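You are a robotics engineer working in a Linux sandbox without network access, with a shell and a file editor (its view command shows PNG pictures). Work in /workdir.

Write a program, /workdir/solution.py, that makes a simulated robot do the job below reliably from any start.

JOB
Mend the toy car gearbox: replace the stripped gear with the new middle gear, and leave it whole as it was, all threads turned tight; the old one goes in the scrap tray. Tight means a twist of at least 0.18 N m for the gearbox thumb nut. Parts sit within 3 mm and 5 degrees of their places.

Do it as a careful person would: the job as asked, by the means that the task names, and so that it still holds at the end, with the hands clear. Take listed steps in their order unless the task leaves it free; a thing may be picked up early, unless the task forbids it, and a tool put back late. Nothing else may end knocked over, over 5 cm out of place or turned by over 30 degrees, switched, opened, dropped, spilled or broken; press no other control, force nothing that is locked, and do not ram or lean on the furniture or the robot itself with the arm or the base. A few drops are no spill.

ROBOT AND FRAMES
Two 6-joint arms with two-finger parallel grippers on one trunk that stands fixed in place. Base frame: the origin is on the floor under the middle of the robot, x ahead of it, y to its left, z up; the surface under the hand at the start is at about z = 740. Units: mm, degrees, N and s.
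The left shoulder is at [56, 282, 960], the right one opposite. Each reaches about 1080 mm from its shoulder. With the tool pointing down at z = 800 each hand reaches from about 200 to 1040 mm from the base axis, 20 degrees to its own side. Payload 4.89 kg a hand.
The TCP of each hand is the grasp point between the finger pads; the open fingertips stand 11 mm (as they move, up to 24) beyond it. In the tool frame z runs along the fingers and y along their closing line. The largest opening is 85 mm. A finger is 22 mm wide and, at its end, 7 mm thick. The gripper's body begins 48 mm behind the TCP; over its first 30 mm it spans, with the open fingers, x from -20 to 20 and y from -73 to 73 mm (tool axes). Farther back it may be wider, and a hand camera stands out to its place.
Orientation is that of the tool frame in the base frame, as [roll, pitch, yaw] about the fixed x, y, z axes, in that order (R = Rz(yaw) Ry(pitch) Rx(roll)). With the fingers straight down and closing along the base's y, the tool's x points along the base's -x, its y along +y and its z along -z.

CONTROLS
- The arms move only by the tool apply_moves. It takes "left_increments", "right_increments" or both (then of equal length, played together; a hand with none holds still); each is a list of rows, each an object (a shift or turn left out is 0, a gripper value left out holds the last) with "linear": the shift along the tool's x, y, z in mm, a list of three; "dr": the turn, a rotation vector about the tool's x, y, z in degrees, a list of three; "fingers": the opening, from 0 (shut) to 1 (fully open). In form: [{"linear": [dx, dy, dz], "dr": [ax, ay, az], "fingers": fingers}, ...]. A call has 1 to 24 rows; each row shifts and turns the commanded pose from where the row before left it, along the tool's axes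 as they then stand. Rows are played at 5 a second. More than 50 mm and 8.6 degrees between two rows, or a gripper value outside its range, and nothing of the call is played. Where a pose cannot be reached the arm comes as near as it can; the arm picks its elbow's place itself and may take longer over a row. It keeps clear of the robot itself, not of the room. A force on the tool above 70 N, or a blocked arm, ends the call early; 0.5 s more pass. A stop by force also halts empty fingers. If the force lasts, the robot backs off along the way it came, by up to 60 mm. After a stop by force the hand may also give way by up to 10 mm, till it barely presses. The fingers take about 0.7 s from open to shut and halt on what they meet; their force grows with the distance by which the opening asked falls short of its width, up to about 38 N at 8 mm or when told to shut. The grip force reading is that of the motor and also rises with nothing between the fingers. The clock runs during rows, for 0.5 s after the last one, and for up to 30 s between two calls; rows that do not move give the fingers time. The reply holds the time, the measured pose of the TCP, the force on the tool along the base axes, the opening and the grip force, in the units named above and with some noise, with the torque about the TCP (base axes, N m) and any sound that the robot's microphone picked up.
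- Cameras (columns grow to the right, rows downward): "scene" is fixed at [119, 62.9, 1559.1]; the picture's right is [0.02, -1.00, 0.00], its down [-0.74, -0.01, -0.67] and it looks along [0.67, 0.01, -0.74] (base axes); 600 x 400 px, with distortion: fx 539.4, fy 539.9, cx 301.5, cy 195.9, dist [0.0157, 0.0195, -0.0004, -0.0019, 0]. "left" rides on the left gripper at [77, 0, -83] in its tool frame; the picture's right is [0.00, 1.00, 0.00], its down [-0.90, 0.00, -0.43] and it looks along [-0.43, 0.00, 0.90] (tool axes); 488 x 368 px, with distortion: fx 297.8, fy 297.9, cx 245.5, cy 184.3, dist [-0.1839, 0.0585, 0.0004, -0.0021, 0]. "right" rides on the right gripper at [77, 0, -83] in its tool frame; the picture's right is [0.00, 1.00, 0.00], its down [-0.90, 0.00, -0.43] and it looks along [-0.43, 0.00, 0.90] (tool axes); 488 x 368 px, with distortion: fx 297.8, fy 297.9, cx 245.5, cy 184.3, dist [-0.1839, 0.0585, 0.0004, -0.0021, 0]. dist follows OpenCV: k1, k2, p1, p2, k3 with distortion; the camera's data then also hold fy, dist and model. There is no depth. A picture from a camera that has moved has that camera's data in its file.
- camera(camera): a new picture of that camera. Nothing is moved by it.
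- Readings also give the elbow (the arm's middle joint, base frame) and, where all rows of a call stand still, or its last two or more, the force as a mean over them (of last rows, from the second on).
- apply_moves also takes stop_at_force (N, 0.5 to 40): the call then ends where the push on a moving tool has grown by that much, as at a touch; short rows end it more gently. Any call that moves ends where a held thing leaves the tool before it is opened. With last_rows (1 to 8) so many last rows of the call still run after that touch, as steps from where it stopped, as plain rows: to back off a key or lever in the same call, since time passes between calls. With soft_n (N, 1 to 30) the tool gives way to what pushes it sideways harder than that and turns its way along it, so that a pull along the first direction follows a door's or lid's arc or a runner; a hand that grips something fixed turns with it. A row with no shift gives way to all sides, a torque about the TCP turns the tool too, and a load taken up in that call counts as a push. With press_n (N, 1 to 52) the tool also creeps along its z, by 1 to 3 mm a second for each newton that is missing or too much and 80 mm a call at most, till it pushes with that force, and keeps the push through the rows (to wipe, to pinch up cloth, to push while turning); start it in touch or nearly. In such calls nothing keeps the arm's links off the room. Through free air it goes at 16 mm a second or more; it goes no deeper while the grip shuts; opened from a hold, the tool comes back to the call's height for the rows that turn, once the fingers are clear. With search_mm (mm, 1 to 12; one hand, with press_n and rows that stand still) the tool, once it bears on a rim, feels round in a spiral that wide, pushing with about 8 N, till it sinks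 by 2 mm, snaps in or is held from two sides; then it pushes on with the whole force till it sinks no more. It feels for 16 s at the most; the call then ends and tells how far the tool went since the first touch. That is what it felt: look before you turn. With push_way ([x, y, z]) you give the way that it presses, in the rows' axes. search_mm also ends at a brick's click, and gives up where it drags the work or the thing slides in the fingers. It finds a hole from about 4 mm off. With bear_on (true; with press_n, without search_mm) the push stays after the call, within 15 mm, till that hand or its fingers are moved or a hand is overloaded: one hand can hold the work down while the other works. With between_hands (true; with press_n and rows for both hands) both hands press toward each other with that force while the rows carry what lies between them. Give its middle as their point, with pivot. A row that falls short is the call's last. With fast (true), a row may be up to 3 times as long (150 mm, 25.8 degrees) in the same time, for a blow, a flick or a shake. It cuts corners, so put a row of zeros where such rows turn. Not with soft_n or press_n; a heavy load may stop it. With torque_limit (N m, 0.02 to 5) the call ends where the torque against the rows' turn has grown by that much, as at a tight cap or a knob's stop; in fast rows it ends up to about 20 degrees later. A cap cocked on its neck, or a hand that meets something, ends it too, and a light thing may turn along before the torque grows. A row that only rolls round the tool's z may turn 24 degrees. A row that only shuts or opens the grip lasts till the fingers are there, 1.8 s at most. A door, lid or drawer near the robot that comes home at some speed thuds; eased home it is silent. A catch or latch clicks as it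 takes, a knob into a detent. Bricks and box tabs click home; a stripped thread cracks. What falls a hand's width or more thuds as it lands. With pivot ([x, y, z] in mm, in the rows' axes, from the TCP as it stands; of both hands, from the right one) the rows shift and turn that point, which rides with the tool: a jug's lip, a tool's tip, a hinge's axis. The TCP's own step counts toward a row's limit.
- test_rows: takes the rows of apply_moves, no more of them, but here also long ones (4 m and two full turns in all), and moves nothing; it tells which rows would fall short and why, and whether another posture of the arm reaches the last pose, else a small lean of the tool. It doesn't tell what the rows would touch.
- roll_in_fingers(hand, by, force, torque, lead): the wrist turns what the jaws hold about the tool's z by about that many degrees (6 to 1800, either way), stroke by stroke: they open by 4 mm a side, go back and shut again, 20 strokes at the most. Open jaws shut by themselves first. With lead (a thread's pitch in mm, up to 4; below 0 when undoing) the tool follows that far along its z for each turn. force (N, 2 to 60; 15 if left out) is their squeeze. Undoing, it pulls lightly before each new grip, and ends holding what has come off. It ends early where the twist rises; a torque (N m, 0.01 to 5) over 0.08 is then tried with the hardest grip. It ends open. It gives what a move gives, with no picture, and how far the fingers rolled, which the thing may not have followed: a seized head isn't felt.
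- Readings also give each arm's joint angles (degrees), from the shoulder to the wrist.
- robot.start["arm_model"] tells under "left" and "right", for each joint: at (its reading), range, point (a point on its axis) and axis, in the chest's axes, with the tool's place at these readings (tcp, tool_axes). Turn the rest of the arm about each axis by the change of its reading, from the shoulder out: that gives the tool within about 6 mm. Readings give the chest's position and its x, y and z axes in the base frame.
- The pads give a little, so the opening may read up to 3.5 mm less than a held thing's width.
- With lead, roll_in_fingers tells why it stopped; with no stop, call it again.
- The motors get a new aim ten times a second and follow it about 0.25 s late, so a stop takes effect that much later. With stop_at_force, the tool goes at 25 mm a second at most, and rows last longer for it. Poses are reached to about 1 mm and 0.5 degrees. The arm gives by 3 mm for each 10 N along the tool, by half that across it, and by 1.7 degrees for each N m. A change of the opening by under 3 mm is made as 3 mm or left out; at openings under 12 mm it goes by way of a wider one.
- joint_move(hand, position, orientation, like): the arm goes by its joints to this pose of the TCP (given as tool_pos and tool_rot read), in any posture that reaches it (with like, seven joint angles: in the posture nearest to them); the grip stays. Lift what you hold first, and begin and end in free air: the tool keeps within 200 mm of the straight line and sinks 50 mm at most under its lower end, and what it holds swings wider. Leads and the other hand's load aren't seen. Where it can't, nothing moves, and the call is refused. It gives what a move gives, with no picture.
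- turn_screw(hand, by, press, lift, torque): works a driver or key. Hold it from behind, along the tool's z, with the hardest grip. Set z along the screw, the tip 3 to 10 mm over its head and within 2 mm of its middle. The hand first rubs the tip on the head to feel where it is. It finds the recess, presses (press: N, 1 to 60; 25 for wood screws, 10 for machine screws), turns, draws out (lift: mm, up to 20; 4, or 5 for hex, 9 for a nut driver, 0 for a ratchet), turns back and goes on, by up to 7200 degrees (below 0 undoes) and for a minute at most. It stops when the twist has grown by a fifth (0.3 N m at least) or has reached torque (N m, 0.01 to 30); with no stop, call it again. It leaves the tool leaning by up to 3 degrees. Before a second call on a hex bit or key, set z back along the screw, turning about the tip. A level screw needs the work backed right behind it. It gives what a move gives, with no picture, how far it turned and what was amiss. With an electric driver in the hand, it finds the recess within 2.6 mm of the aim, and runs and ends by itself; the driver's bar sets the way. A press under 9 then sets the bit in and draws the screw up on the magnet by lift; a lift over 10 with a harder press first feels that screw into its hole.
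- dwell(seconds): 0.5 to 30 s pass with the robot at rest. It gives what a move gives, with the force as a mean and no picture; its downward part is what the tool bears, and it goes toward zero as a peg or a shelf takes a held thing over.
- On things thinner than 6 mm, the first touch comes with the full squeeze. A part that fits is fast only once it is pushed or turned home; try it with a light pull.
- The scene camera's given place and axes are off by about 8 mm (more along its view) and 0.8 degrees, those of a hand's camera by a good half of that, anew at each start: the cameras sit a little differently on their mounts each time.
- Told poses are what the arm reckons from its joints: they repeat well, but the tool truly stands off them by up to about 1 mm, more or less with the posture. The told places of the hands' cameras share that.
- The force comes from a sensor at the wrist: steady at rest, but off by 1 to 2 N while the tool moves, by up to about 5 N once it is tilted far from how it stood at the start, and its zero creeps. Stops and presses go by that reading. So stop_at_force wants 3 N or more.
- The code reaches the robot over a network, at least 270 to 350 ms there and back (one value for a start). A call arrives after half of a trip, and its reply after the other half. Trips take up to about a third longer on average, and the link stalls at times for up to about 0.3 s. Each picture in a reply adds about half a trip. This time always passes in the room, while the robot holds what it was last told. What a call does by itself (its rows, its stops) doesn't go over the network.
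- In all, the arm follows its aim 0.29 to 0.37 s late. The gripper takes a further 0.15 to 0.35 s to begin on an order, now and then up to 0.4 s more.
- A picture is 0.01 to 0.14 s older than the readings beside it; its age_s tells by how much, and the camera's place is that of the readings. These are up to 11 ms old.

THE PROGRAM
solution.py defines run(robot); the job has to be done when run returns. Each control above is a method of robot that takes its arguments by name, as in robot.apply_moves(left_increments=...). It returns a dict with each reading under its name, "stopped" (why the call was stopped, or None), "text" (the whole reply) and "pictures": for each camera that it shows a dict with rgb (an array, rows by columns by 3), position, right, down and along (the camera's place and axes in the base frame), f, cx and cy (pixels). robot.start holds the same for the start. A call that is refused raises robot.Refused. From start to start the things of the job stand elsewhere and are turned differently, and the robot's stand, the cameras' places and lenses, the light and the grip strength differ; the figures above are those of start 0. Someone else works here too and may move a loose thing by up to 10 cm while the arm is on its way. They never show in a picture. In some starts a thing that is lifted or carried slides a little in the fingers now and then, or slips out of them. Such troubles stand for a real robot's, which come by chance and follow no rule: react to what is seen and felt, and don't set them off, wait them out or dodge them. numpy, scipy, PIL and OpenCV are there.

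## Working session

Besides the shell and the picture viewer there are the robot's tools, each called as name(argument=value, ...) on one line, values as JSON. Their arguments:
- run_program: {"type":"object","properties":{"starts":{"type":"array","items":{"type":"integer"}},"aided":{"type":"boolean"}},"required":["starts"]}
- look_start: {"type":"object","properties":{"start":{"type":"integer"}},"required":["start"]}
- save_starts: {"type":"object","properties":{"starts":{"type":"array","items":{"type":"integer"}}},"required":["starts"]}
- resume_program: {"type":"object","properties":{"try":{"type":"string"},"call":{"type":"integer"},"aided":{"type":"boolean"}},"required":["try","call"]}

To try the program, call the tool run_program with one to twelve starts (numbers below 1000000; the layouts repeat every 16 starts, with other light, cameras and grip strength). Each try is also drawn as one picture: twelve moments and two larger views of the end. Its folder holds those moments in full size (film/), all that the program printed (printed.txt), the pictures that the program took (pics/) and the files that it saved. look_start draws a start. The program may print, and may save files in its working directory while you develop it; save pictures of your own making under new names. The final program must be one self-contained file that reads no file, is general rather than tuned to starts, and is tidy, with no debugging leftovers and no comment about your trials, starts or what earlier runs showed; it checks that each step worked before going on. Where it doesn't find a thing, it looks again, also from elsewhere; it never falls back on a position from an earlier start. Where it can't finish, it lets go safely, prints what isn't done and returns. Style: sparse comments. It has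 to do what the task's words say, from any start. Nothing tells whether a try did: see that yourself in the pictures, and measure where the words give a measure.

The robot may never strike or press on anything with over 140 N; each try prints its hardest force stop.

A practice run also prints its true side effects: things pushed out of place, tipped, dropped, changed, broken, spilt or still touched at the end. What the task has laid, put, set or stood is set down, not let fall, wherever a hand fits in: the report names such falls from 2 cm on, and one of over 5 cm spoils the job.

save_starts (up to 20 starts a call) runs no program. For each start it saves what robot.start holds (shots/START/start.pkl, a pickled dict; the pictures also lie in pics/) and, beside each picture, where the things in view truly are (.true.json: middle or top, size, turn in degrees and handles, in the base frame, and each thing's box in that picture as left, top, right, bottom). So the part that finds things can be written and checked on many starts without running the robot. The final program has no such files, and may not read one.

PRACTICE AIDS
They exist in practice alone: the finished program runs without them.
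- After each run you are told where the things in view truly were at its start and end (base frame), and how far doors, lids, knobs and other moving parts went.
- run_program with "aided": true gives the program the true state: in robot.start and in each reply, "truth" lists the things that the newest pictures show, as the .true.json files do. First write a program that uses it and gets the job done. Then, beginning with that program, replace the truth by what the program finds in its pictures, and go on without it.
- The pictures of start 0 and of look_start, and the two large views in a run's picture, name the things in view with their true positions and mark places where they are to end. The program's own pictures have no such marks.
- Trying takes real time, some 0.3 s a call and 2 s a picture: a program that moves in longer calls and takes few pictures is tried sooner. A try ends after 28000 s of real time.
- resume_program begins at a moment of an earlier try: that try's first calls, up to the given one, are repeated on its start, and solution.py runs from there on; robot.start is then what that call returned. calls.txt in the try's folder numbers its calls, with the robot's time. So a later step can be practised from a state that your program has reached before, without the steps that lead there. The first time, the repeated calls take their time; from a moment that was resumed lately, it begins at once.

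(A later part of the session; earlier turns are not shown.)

View /workdir/pics/scenes0.png

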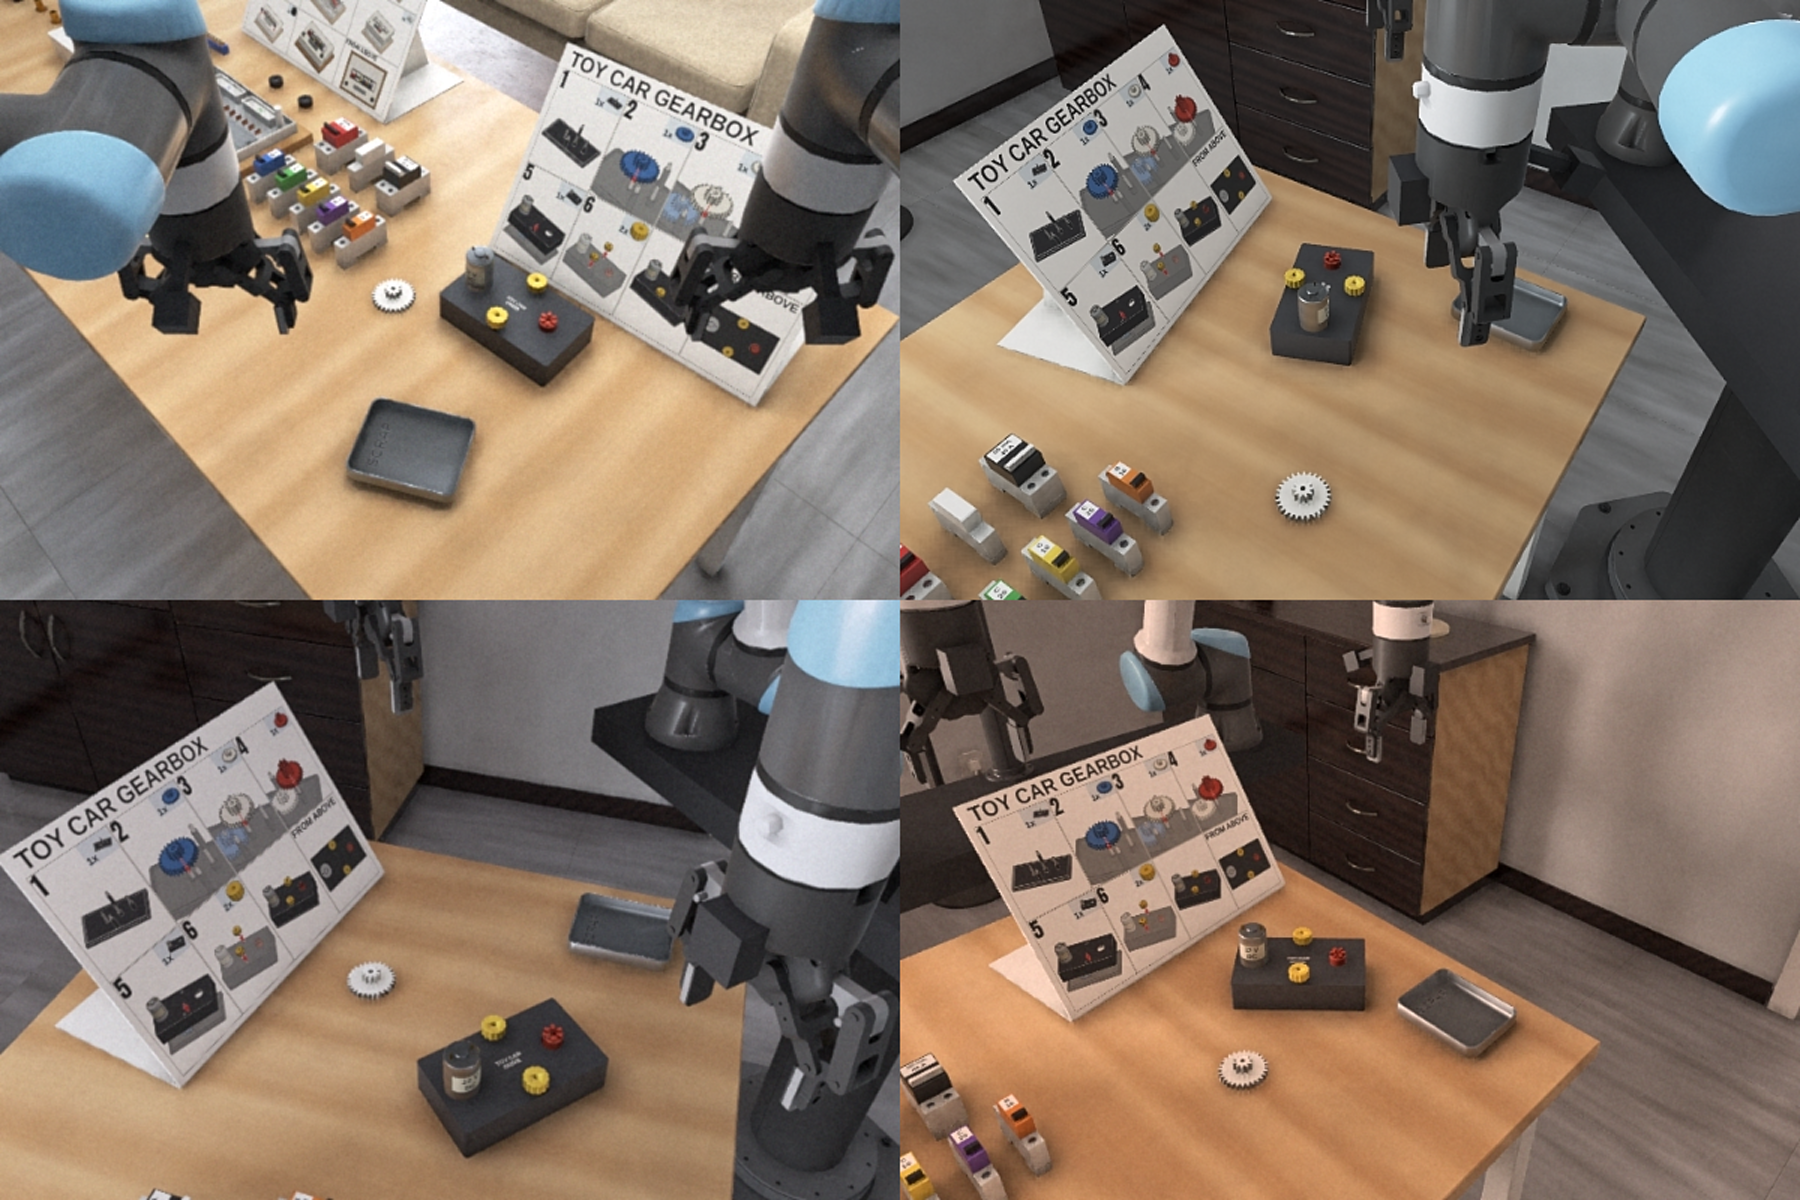

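View /workdir/pics/scenes1.png

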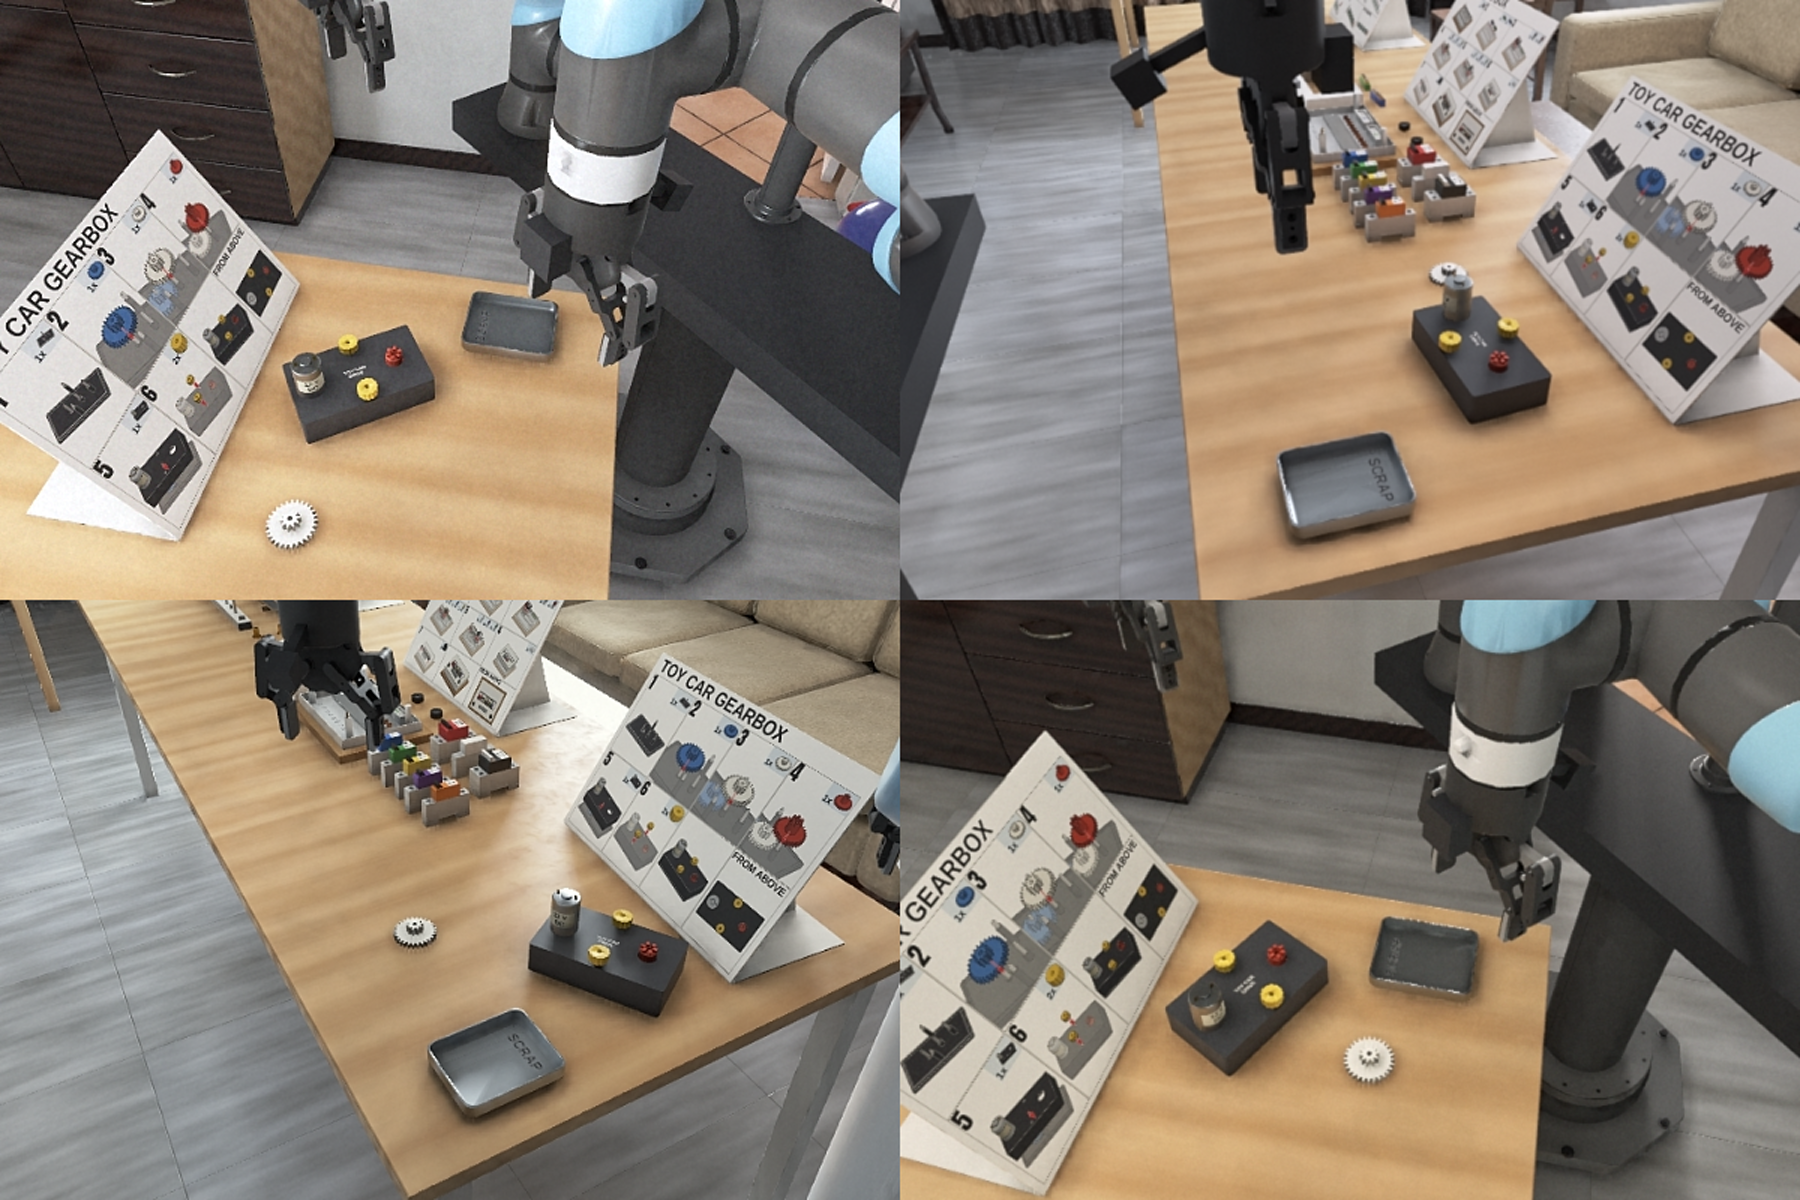

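View /workdir/pics/scenes2.png

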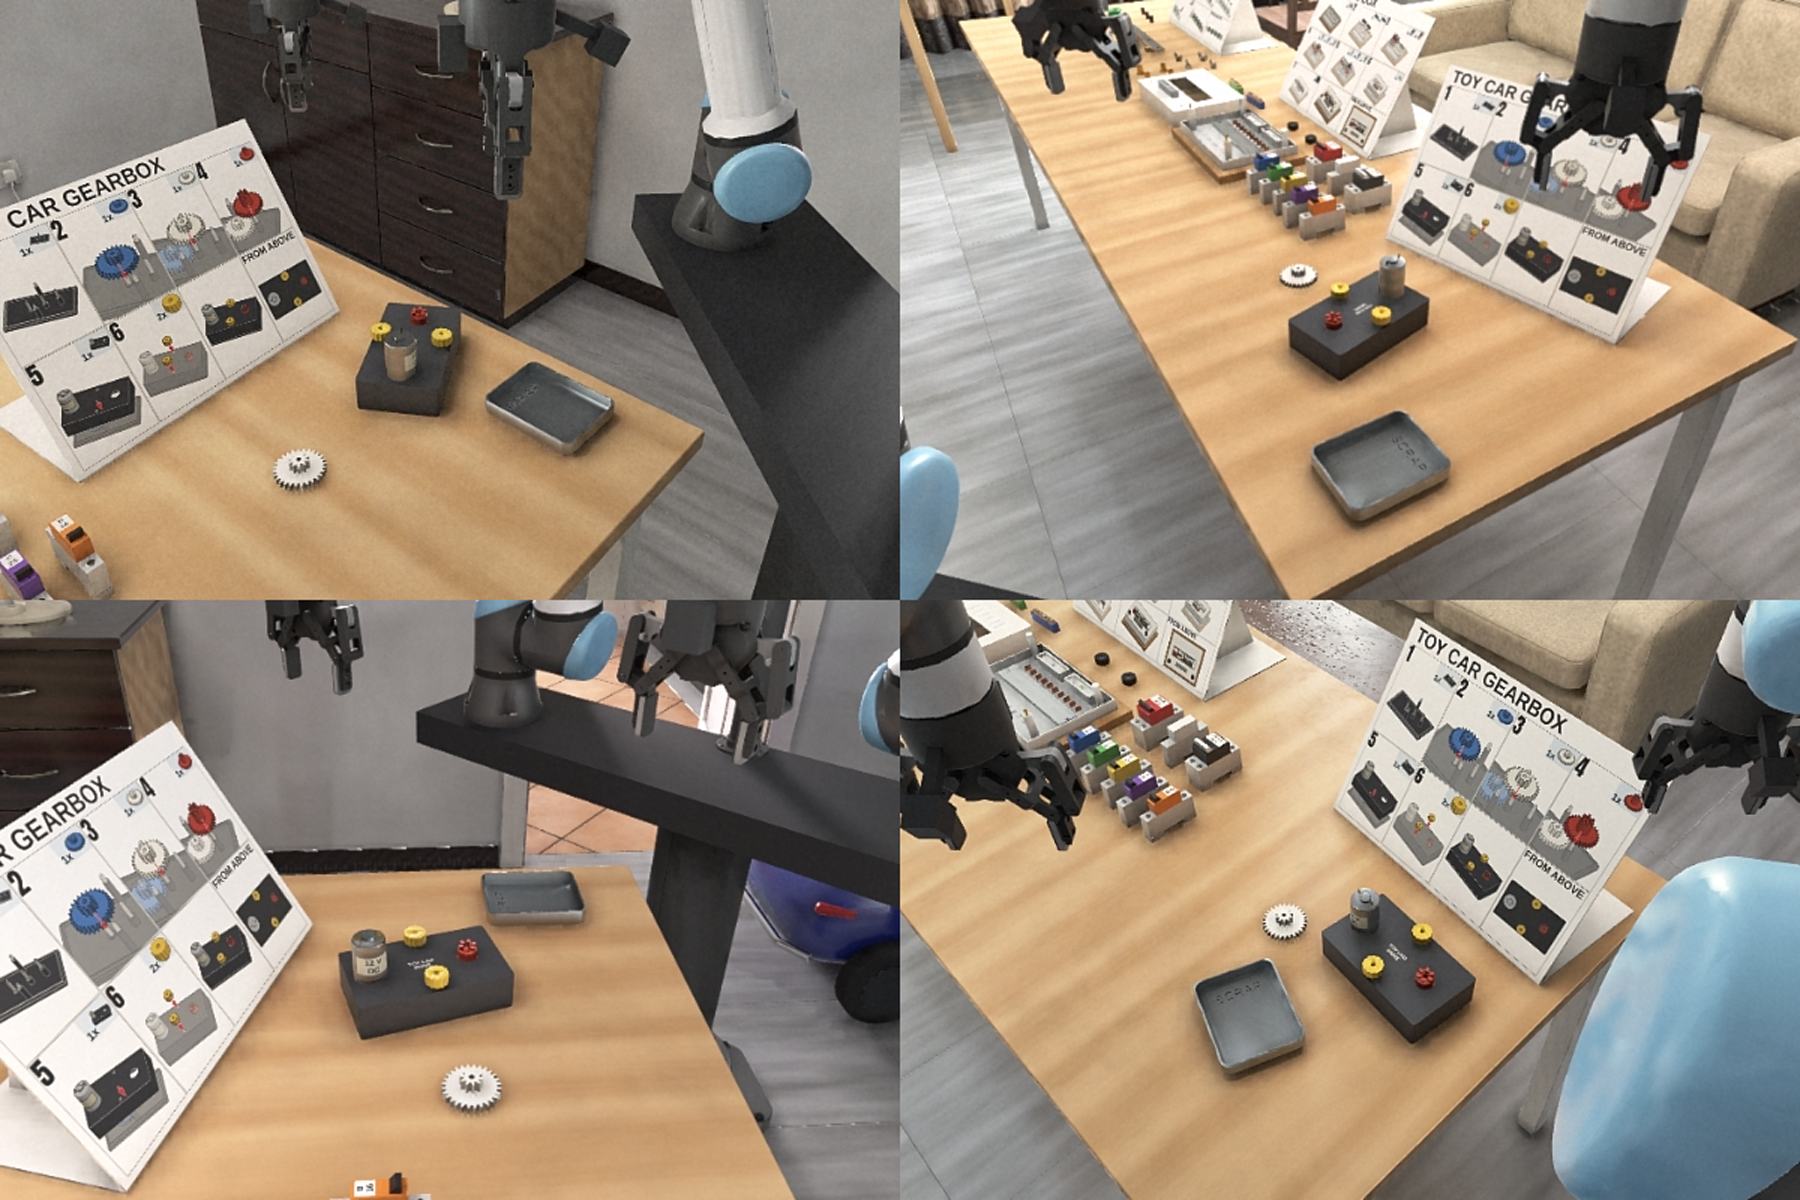

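View /workdir/pics/scenes3.png

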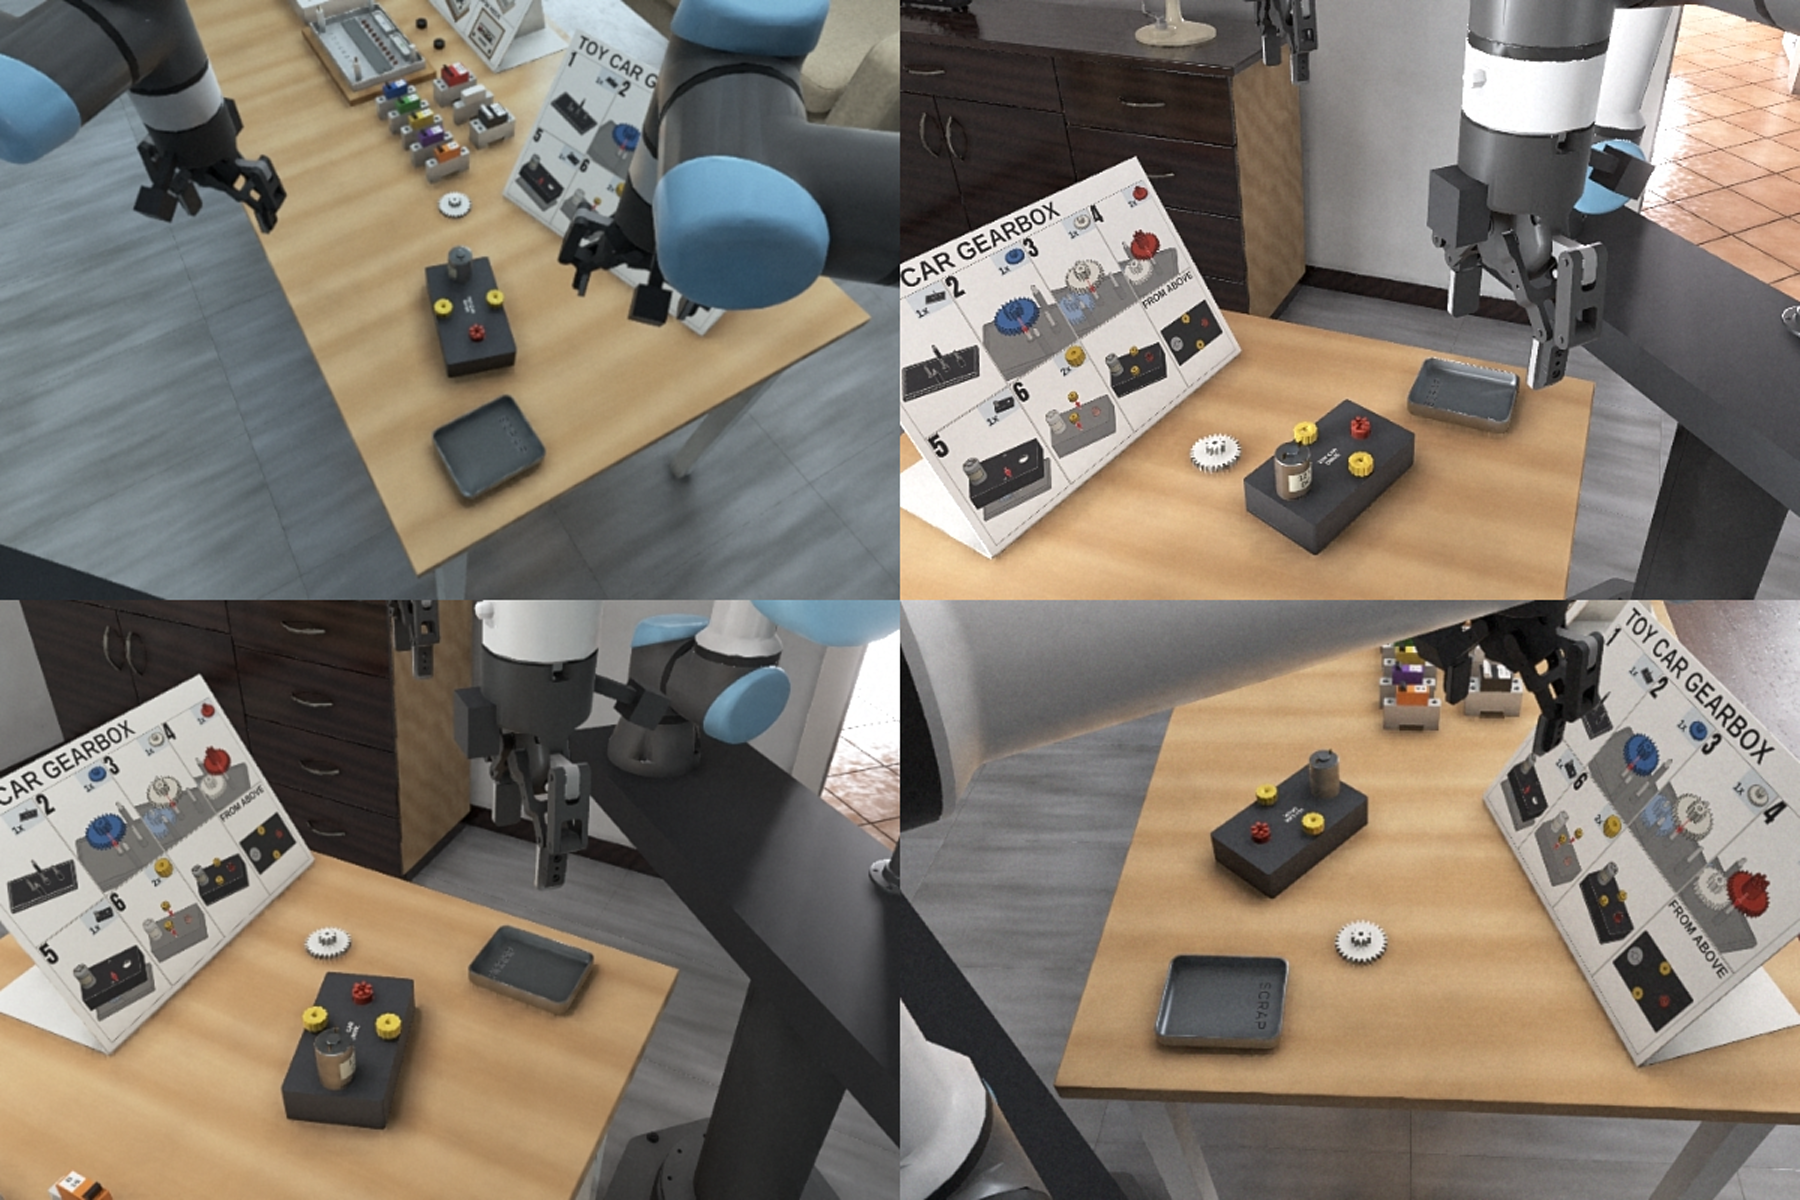

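```bash
mkdir -p /workdir/dev; cd /workdir; cat > dev/xlib.py <<'EOF'
import numpy as np, pickle, time
from scipy.spatial.transform import Rotation as Rot
def down(yaw):
    return Rot.from_euler('xyz',[180,0,yaw],degrees=True).as_matrix()
class X:
    def __init__(s,robot):
        s.r=robot; s.last=robot.start; s.n=0; s.shots=[]
    def pose(s,h):
        return np.array(s.last[h+'_tool_pos'],float), Rot.from_euler('xyz',s.last[h+'_tool_rot'],degrees=True).as_matrix()
    def show(s,h,tag=''):
        l=s.last
        print(tag,'t',l['time'],'pos',l[h+'_tool_pos'],'rot',l[h+'_tool_rot'],'F',l[h+'_wrist_force'],'T',l[h+'_ft_torque'],'gap',l[h+'_finger_gap'],'gf',l[h+'_grasp_force'],'stop',l['stopped'],'pics',list(l.get('pictures',{})))
        extra=[x for x in l['text'].split('\n') if not x.startswith(('left_','right_','time','chest'))]
        if extra: print('    ',extra)
    def call(s,name,h,tag='',**kw):
        s.last=getattr(s.r,name)(**kw); s.show(h,tag or name); return s.last
    def rows(s,h,rows,tag='',**kw):
        kw[h+'_increments']=rows
        return s.call('apply_moves',h,tag,**kw)
    def go(s,h,p,R=None,f=None,step=40,tag='go',**kw):
        for it in range(6):
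            p0,R0=s.pose(h)
            if R is None: R=R0
            rv=Rot.from_matrix(R0.T@R).as_rotvec(degrees=True)
            d=np.array(p,float)-p0
            n=int(max(1,np.ceil(np.linalg.norm(d)/step),np.ceil(np.linalg.norm(rv)/8)))
            rows=[];Rc=R0
            for i in range(min(n,24)):
                row={'linear':(Rc.T@d/n).tolist(),'dr':(rv/n).tolist()}
                if f is not None: row['fingers']=f
                rows.append(row); Rc=Rc@Rot.from_rotvec(rv/n,degrees=True).as_matrix()
            s.rows(h,rows,tag,**kw)
            if n<=24 or s.last['stopped']: break
        return s.last
    def grip(s,h,f,tag='grip'):
        return s.rows(h,[{'fingers':f}],tag)
    def snap(s,c,tag=''):
        r=s.r.camera(camera=c); s.last=r
        s.shots.append((tag,c,{k:v for k,v in r.items()}))
        pickle.dump(s.shots,open('shots.pkl','wb'))
        return r
    def thing(s,name,r=None):
        r=r or s.r.start
        t=r['truth']
        if isinstance(t,dict): t=t.get('things',t)
        return [x for x in t if x['name']==name]
EOF
cat > dev/e1.py <<'EOF'
def run(robot):
    x=X(robot); h='left'
    print(robot.start['truth'])
    print([a for a in dir(robot) if not a.startswith('_')])
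    b=x.thing('gearbox base')[0]; c=np.array(b['centre']); 
    t=time.time()
    x.go(h,[c[0],c[1],1000],down(180))
    print(time.time()-t)
    x.snap(h)
    print(x.last['text'], x.last.keys())
    x.go(h,[c[0],c[1],900],down(180)); x.snap(h)
    x.go(h,[c[0],c[1],870],down(b['yaw']+90)); x.snap(h)
    x.go(h,[c[0],c[1],870],down(b['yaw'])); x.snap(h)
    x.go(h,[c[0],c[1],870],down(b['yaw']-90)); x.snap(h)
    g=x.thing('middle gear')[0]['centre']
    x.go(h,[g[0],g[1],900],down(180)); 
    x.go(h,[g[0],g[1],800],down(180)); x.snap(h)
    x.go(h,[g[0],g[1],800],down(180),f=0.3); x.snap(h)
    x.go(h,[g[0],g[1],800],down(180),f=0.0); x.snap(h)
    x.go(h,[g[0],g[1],900],down(180),f=1); 
    l=x.thing('gearbox leaflet')[0]; lc=np.array(l['centre']); a=np.radians(l['yaw'])
    u=np.array([np.cos(a),np.sin(a),0]); n=np.array([np.sin(a),-np.cos(a),0])
    R=down(l['yaw']-90)@Rot.from_euler('y',-25,degrees=True).as_matrix()
    for du,dn,z in [(-90,130,960),(90,130,960),(-90,170,880),(90,170,880)]:
        p=lc+u*du+n*dn; p[2]=z
        x.go(h,p,R); x.snap(h)
EOF
cat dev/xlib.py dev/e1.py > solution.py
```

```text
(no output)
```

run_program(starts=[2], aided=true)

```text
start 2: the program crashed; ended at 3 s after 2 calls; force stops 0; side effects: none; picture: runs/002_start2/film.png
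truly, at the start (base frame, mm): gearbox base middle [671.0, 39.0, 766.0], turned -177.0 degrees; middle gear middle [748.0, -174.0, 750.0], turned 84.0 degrees; drive gear middle [621.0, 36.0, 782.0], turned -177.0 degrees; gearbox cover middle [671.0, 39.0, 793.0], turned -177.0 degrees; gearbox thumb nut middle [668.0, 79.0, 793.0], turned -177.0 degrees; gearbox thumb nut middle [673.0, -1.0, 793.0], turned -177.0 degrees; scrap tray inside top [424.0, -99.0, 744.0], turned -135.0 degrees; gearbox leaflet middle [876.0, -321.0, 873.0], turned -145.0 degrees; circuit breaker middle [916.0, 110.0, 777.0], turned -135.0 degrees; circuit breaker middle [946.0, 150.0, 777.0], turned -135.0 degrees; scrap tray middle [424.0, -99.0, 751.0], turned -135.0 degrees
truly, at the end (base frame, mm): gearbox base middle [671.0, 39.0, 766.0], turned -177.0 degrees; middle gear middle [748.0, -174.0, 750.0], turned 84.0 degrees; drive gear middle [621.0, 36.0, 782.0], turned -177.0 degrees; gearbox cover middle [671.0, 39.0, 793.0], turned -177.0 degrees; gearbox thumb nut middle [668.0, 79.0, 793.0], turned -177.0 degrees; gearbox thumb nut middle [673.0, -1.0, 793.0], turned -177.0 degrees; scrap tray inside top [424.0, -99.0, 744.0], turned -135.0 degrees; gearbox leaflet middle [876.0, -321.0, 873.0], turned -145.0 degrees; circuit breaker middle [916.0, 110.0, 777.0], turned -135.0 degrees; circuit breaker middle [946.0, 150.0, 777.0], turned -135.0 degrees; scrap tray middle [424.0, -99.0, 751.0], turned -135.0 degrees; circuit breaker middle [985.0, 182.0, 777.0], turned -135.0 degrees; earth leakage switch middle [1032.0, 57.0, 777.0], turned -135.0 degrees
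, 39.0, 766.0], 'size': [178.0, 104.0, 53.0], 'yaw': -177.0, 'tilt': 0, 'foot_top_z': [740.0, 793.0]}, {'name': 'middle gear', 'centre': [748.0, -174.0, 750.0], 'size': [60.0, 60.0, 20.0], 'yaw': 84.0, 'tilt': 0, 'foot_top_z': [740.0, 760.0]}, {'name': 'drive gear', 'centre': [621.0, 36.0, 782.0], 'size': [60.0, 60.0, 28.0], 'yaw': -177.0, 'tilt': 0, 'foot_top_z': [768.0, 796.0]}, {'name': 'gearbox cover', 'centre': [671.0, 39.0, 793.0], 'size': [178.0, 104.0, 93.0], 'yaw': -177.0, 'tilt': 0, 'foot_top_z': [746.0, 839.0]}, {'name': 'gearbox thumb nut', 'centre': [668.0, 79.0, 793.0], 'size': [26.0, 25.0, 17.0], 'yaw': -177.0, 'tilt': 0, 'foot_top_z': [785.0, 802.0]}, {'name': 'gearbox thumb nut', 'centre': [673.0, -1.0, 793.0], 'size': [26.0, 25.0, 17.0], 'yaw': -177.0, 'tilt': 0, 'foot_top_z': [785.0, 802.0]}, {'name': 'scrap tray inside', 'top': [424.0, -99.0, 744.0], 'size': [96.0, 120.0], 'yaw': -135.0}, {'name': 'gearbox leaflet', 'centre': [876.0, -321.0, 873.0], 'size': [420.0, 193.0, 265.0], 'yaw': -145.0, 'tilt': 0, 'foot_top_z': [740.0, 1005.0]}, {'name': 'circuit breaker', 'centre': [916.0, 110.0, 777.0], 'size': [17.0, 81.0, 74.0], 'yaw': -135.0, 'tilt': 0, 'foot_top_z': [740.0, 814.0]}, {'name': 'circuit breaker', 'centre': [946.0, 150.0, 777.0], 'size': [17.0, 81.0, 74.0], 'yaw': -135.0, 'tilt': 0, 'foot_top_z': [740.0, 814.0]}, {'name': 'scrap tray', 'centre': [424.0, -99.0, 751.0], 'size': [105.0, 130.0, 22.0], 'yaw': -135.0, 'tilt': 0, 'foot_top_z': [740.0, 762.0]}]
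['Refused', 'start']
go t 2.3 pos [671.1, 39.2, 1000.2] rot [179.9, 0.0, -180.0] F [0.0, -0.5, 0.0] T [0.04, 0.0, 0.01] gap 85.0 gf 0.1 stop None pics []
     ["left joints allow a turn about the tool's z of: [190.0, -150.0]"]
1.0858561992645264
taken dict_keys(['stopped', 'text', 'taken', 'truth', 'pictures'])
Traceback (most recent call last):
  File "solution.py", line 57, in run
    x.go(h,[c[0],c[1],900],down(180)); x.snap(h)
    ~~~~^^^^^^^^^^^^^^^^^^^^^^^^^^^^^
  File "solution.py", line 22, in go
    p0,R0=s.pose(h)
          ~~~~~~^^^
  File "solution.py", line 9, in pose
    return np.array(s.last[h+'_tool_pos'],float), Rot.from_euler('xyz',s.last[h+'_tool_rot'],degrees=True).as_matrix()
                    ~~~~~~^^^^^^^^^^^^^^^
KeyError: 'left_tool_pos'
```

```bash
cd /workdir; sed -i 's/r=s.r.camera(camera=c); s.last=r/r=s.r.camera(camera=c)/; s/s.shots.append((tag,c,{k:v for k,v in r.items()}))/s.shots.append((tag,c,dict(r),dict(s.last)))/' dev/xlib.py; sed -i "/print(robot.start\['truth'\])/d" dev/e1.py; cat dev/xlib.py dev/e1.py > solution.py
```

```text
(no output)
```

run_program(starts=[2], aided=true)

```text
start 2: the program ran to its end; ended at 40 s after 26 calls; force stops 0; side effects: none; picture: runs/003_start2/film.png
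truly, at the start (base frame, mm): gearbox base middle [671.0, 39.0, 766.0], turned -177.0 degrees; middle gear middle [748.0, -174.0, 750.0], turned 84.0 degrees; drive gear middle [621.0, 36.0, 782.0], turned -177.0 degrees; gearbox cover middle [671.0, 39.0, 793.0], turned -177.0 degrees; gearbox thumb nut middle [668.0, 79.0, 793.0], turned -177.0 degrees; gearbox thumb nut middle [673.0, -1.0, 793.0], turned -177.0 degrees; scrap tray inside top [424.0, -99.0, 744.0], turned -135.0 degrees; gearbox leaflet middle [876.0, -321.0, 873.0], turned -145.0 degrees; circuit breaker middle [916.0, 110.0, 777.0], turned -135.0 degrees; circuit breaker middle [946.0, 150.0, 777.0], turned -135.0 degrees; scrap tray middle [424.0, -99.0, 751.0], turned -135.0 degrees
truly, at the end (base frame, mm): gearbox base middle [671.0, 39.0, 766.0], turned -177.0 degrees; middle gear middle [748.0, -174.0, 750.0], turned 84.0 degrees; drive gear middle [621.0, 36.0, 782.0], turned -177.0 degrees; gearbox cover middle [671.0, 39.0, 793.0], turned -177.0 degrees; gearbox thumb nut middle [668.0, 79.0, 793.0], turned -177.0 degrees; gearbox thumb nut middle [673.0, -1.0, 793.0], turned -177.0 degrees; scrap tray inside top [424.0, -99.0, 744.0], turned -135.0 degrees; gearbox leaflet middle [876.0, -321.0, 873.0], turned -145.0 degrees; scrap tray middle [424.0, -99.0, 751.0], turned -135.0 degrees; circuit breaker middle [916.0, 110.0, 777.0], turned -135.0 degrees
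gf 0.0 stop None pics []
     ["left joints allow a turn about the tool's z of: [200.0, -150.0]"]
go t 16.8 pos [671.5, 38.8, 870.1] rot [-180.0, 0.1, 93.1] F [0.3, 0.0, -0.1] T [-0.01, 0.03, -0.02] gap 85.0 gf 0.1 stop None pics []
     ["left joints allow a turn about the tool's z of: [110.0, -240.0]"]
go t 20.7 pos [746.2, -173.7, 899.0] rot [180.0, 0.2, -179.9] F [0.0, -0.2, 0.3] T [0.04, -0.02, 0.0] gap 85.0 gf 0.1 stop None pics []
     ["left joints allow a turn about the tool's z of: [200.0, -140.0]"]
go t 22.4 pos [749.1, -174.5, 800.6] rot [179.8, -0.2, -180.0] F [-0.2, -0.7, 0.5] T [0.07, -0.04, 0.01] gap 85.0 gf 0.0 stop None pics []
     ["left joints allow a turn about the tool's z of: [200.0, -140.0]"]
go t 25.0 pos [748.1, -173.9, 799.5] rot [180.0, 0.2, 180.0] F [0.0, -0.2, 0.5] T [0.02, -0.02, -0.01] gap 26.1 gf 0.2 stop None pics []
     ["left joints allow a turn about the tool's z of: [200.0, -140.0]"]
go t 27.5 pos [748.1, -173.8, 799.5] rot [180.0, 0.2, 180.0] F [0.0, -0.1, 0.3] T [0.02, -0.02, 0.0] gap 0.0 gf 26.5 stop None pics []
     ["left joints allow a turn about the tool's z of: [200.0, -140.0]"]
go t 29.9 pos [747.3, -172.5, 900.1] rot [-179.5, -0.1, -180.0] F [0.5, -0.1, -0.3] T [-0.03, 0.04, -0.02] gap 85.0 gf 0.0 stop None pics []
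     ["left joints allow a turn about the tool's z of: [0.0, 0.0]"]
go t 32.4 pos [843.2, -166.5, 945.1] rot [-177.8, 18.8, 139.5] F [-1.8, -0.7, -0.3] T [0.05, -0.27, 0.09] gap 85.0 gf 0.1 stop None pics []
     ['left hand out of reach, approached as far as the arm can: row 7 (row 7: joint 3 at its end (1 is at the shoulder); short by 19.0 mm and 7.0 degrees)', "left joints allow a turn about the tool's z of: [160.0, -180.0]"]
go t 34.7 pos [765.4, -231.6, 954.3] rot [-179.2, 22.9, 129.8] F [-1.7, -1.0, -0.6] T [0.07, -0.22, 0.14] gap 85.0 gf 0.0 stop None pics []
     ['left hand out of reach, approached as far as the arm can: row 3 (row 3: the arm would meet the other arm; short by 13.0 mm and 1.0 degrees)', "left joints allow a turn about the tool's z of: [150.0, -190.0]"]
go t 37.1 pos [853.1, -130.7, 879.9] rot [-179.8, 25.0, 125.0] F [-1.9, -1.1, -0.3] T [0.12, -0.25, 0.15] gap 85.0 gf 0.1 stop None pics []
     ["left joints allow a turn about the tool's z of: [140.0, -200.0]"]
go t 39.6 pos [704.1, -233.0, 880.3] rot [180.0, 25.0, 125.0] F [-1.0, -0.7, -0.4] T [0.03, -0.14, 0.07] gap 85.0 gf 0.0 stop None pics []
     ["left joints allow a turn about the tool's z of: [150.0, -190.0]"]
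```

```bash
cd /workdir; ls -R runs/003_start2 | head -70; cat runs/003_start2/calls.txt | cut -c1-200 | head; cat > dev/mont.py <<'EOF'
import sys,cv2,numpy as np
out,cols,sc=sys.argv[1],int(sys.argv[2]),float(sys.argv[3])
ims=[cv2.imread(f) for f in sys.argv[4:]]
H=max(i.shape[0] for i in ims);W=max(i.shape[1] for i in ims)
res=[]
for i,f in zip(ims,sys.argv[4:]):
    i=cv2.copyMakeBorder(i,0,H-i.shape[0],0,W-i.shape[1],0)
    i=cv2.resize(i,None,fx=sc,fy=sc,interpolation=cv2.INTER_CUBIC if sc>1 else cv2.INTER_AREA)
    cv2.putText(i,f.split('/')[-1][:-4],(3,14),0,0.5,(0,255,0),1); res.append(i)
while len(res)%cols: res.append(res[0]*0)
cv2.imwrite(out,np.vstack([np.hstack(res[i:i+cols]) for i in range(0,len(res),cols)]))
EOF
python3 dev/mont.py pics/m.png 2 2 $(ls runs/003_start2/pics/*left.png | sed -n 2,5p); python3 dev/mont.py pics/m2.png 2 2 $(ls runs/003_start2/pics/*left.png | sed -n 6,9p);python3 dev/mont.py pics/m3.png 2 2 $(ls runs/003_start2/pics/*left.png | tail -4)
```

```text
runs/003_start2:
calls.txt
film
film.png
pics
printed.txt
shots.pkl
solution.py

runs/003_start2/film:
00_0s.png
01_5s.png
02_5s.png
03_13s.png
04_21s.png
05_21s.png
06_27s.png
07_27s.png
08_33s.png
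09_40s.png
10_40s.png
11_40s.png

runs/003_start2/pics:
000_left.json
000_left.png
000_right.json
000_right.png
000_scene.json
000_scene.png
002_left.json
002_left.png
004_left.json
004_left.png
007_left.json
007_left.png
010_left.json
010_left.png
012_left.json
012_left.png
016_left.json
016_left.png
018_left.json
018_left.png
021_left.json
021_left.png
024_left.json
024_left.png
027_left.json
027_left.png
029_left.json
029_left.png
032_left.json
032_left.png
1 2.3 s apply_moves
2 2.8 s camera
3 4.7 s apply_moves
4 5.0 s camera
5 8.6 s apply_moves
6 9.0 s camera
7 12.7 s apply_moves
8 13.1 s camera
9 16.8 s apply_moves
10 17.1 s camera
```

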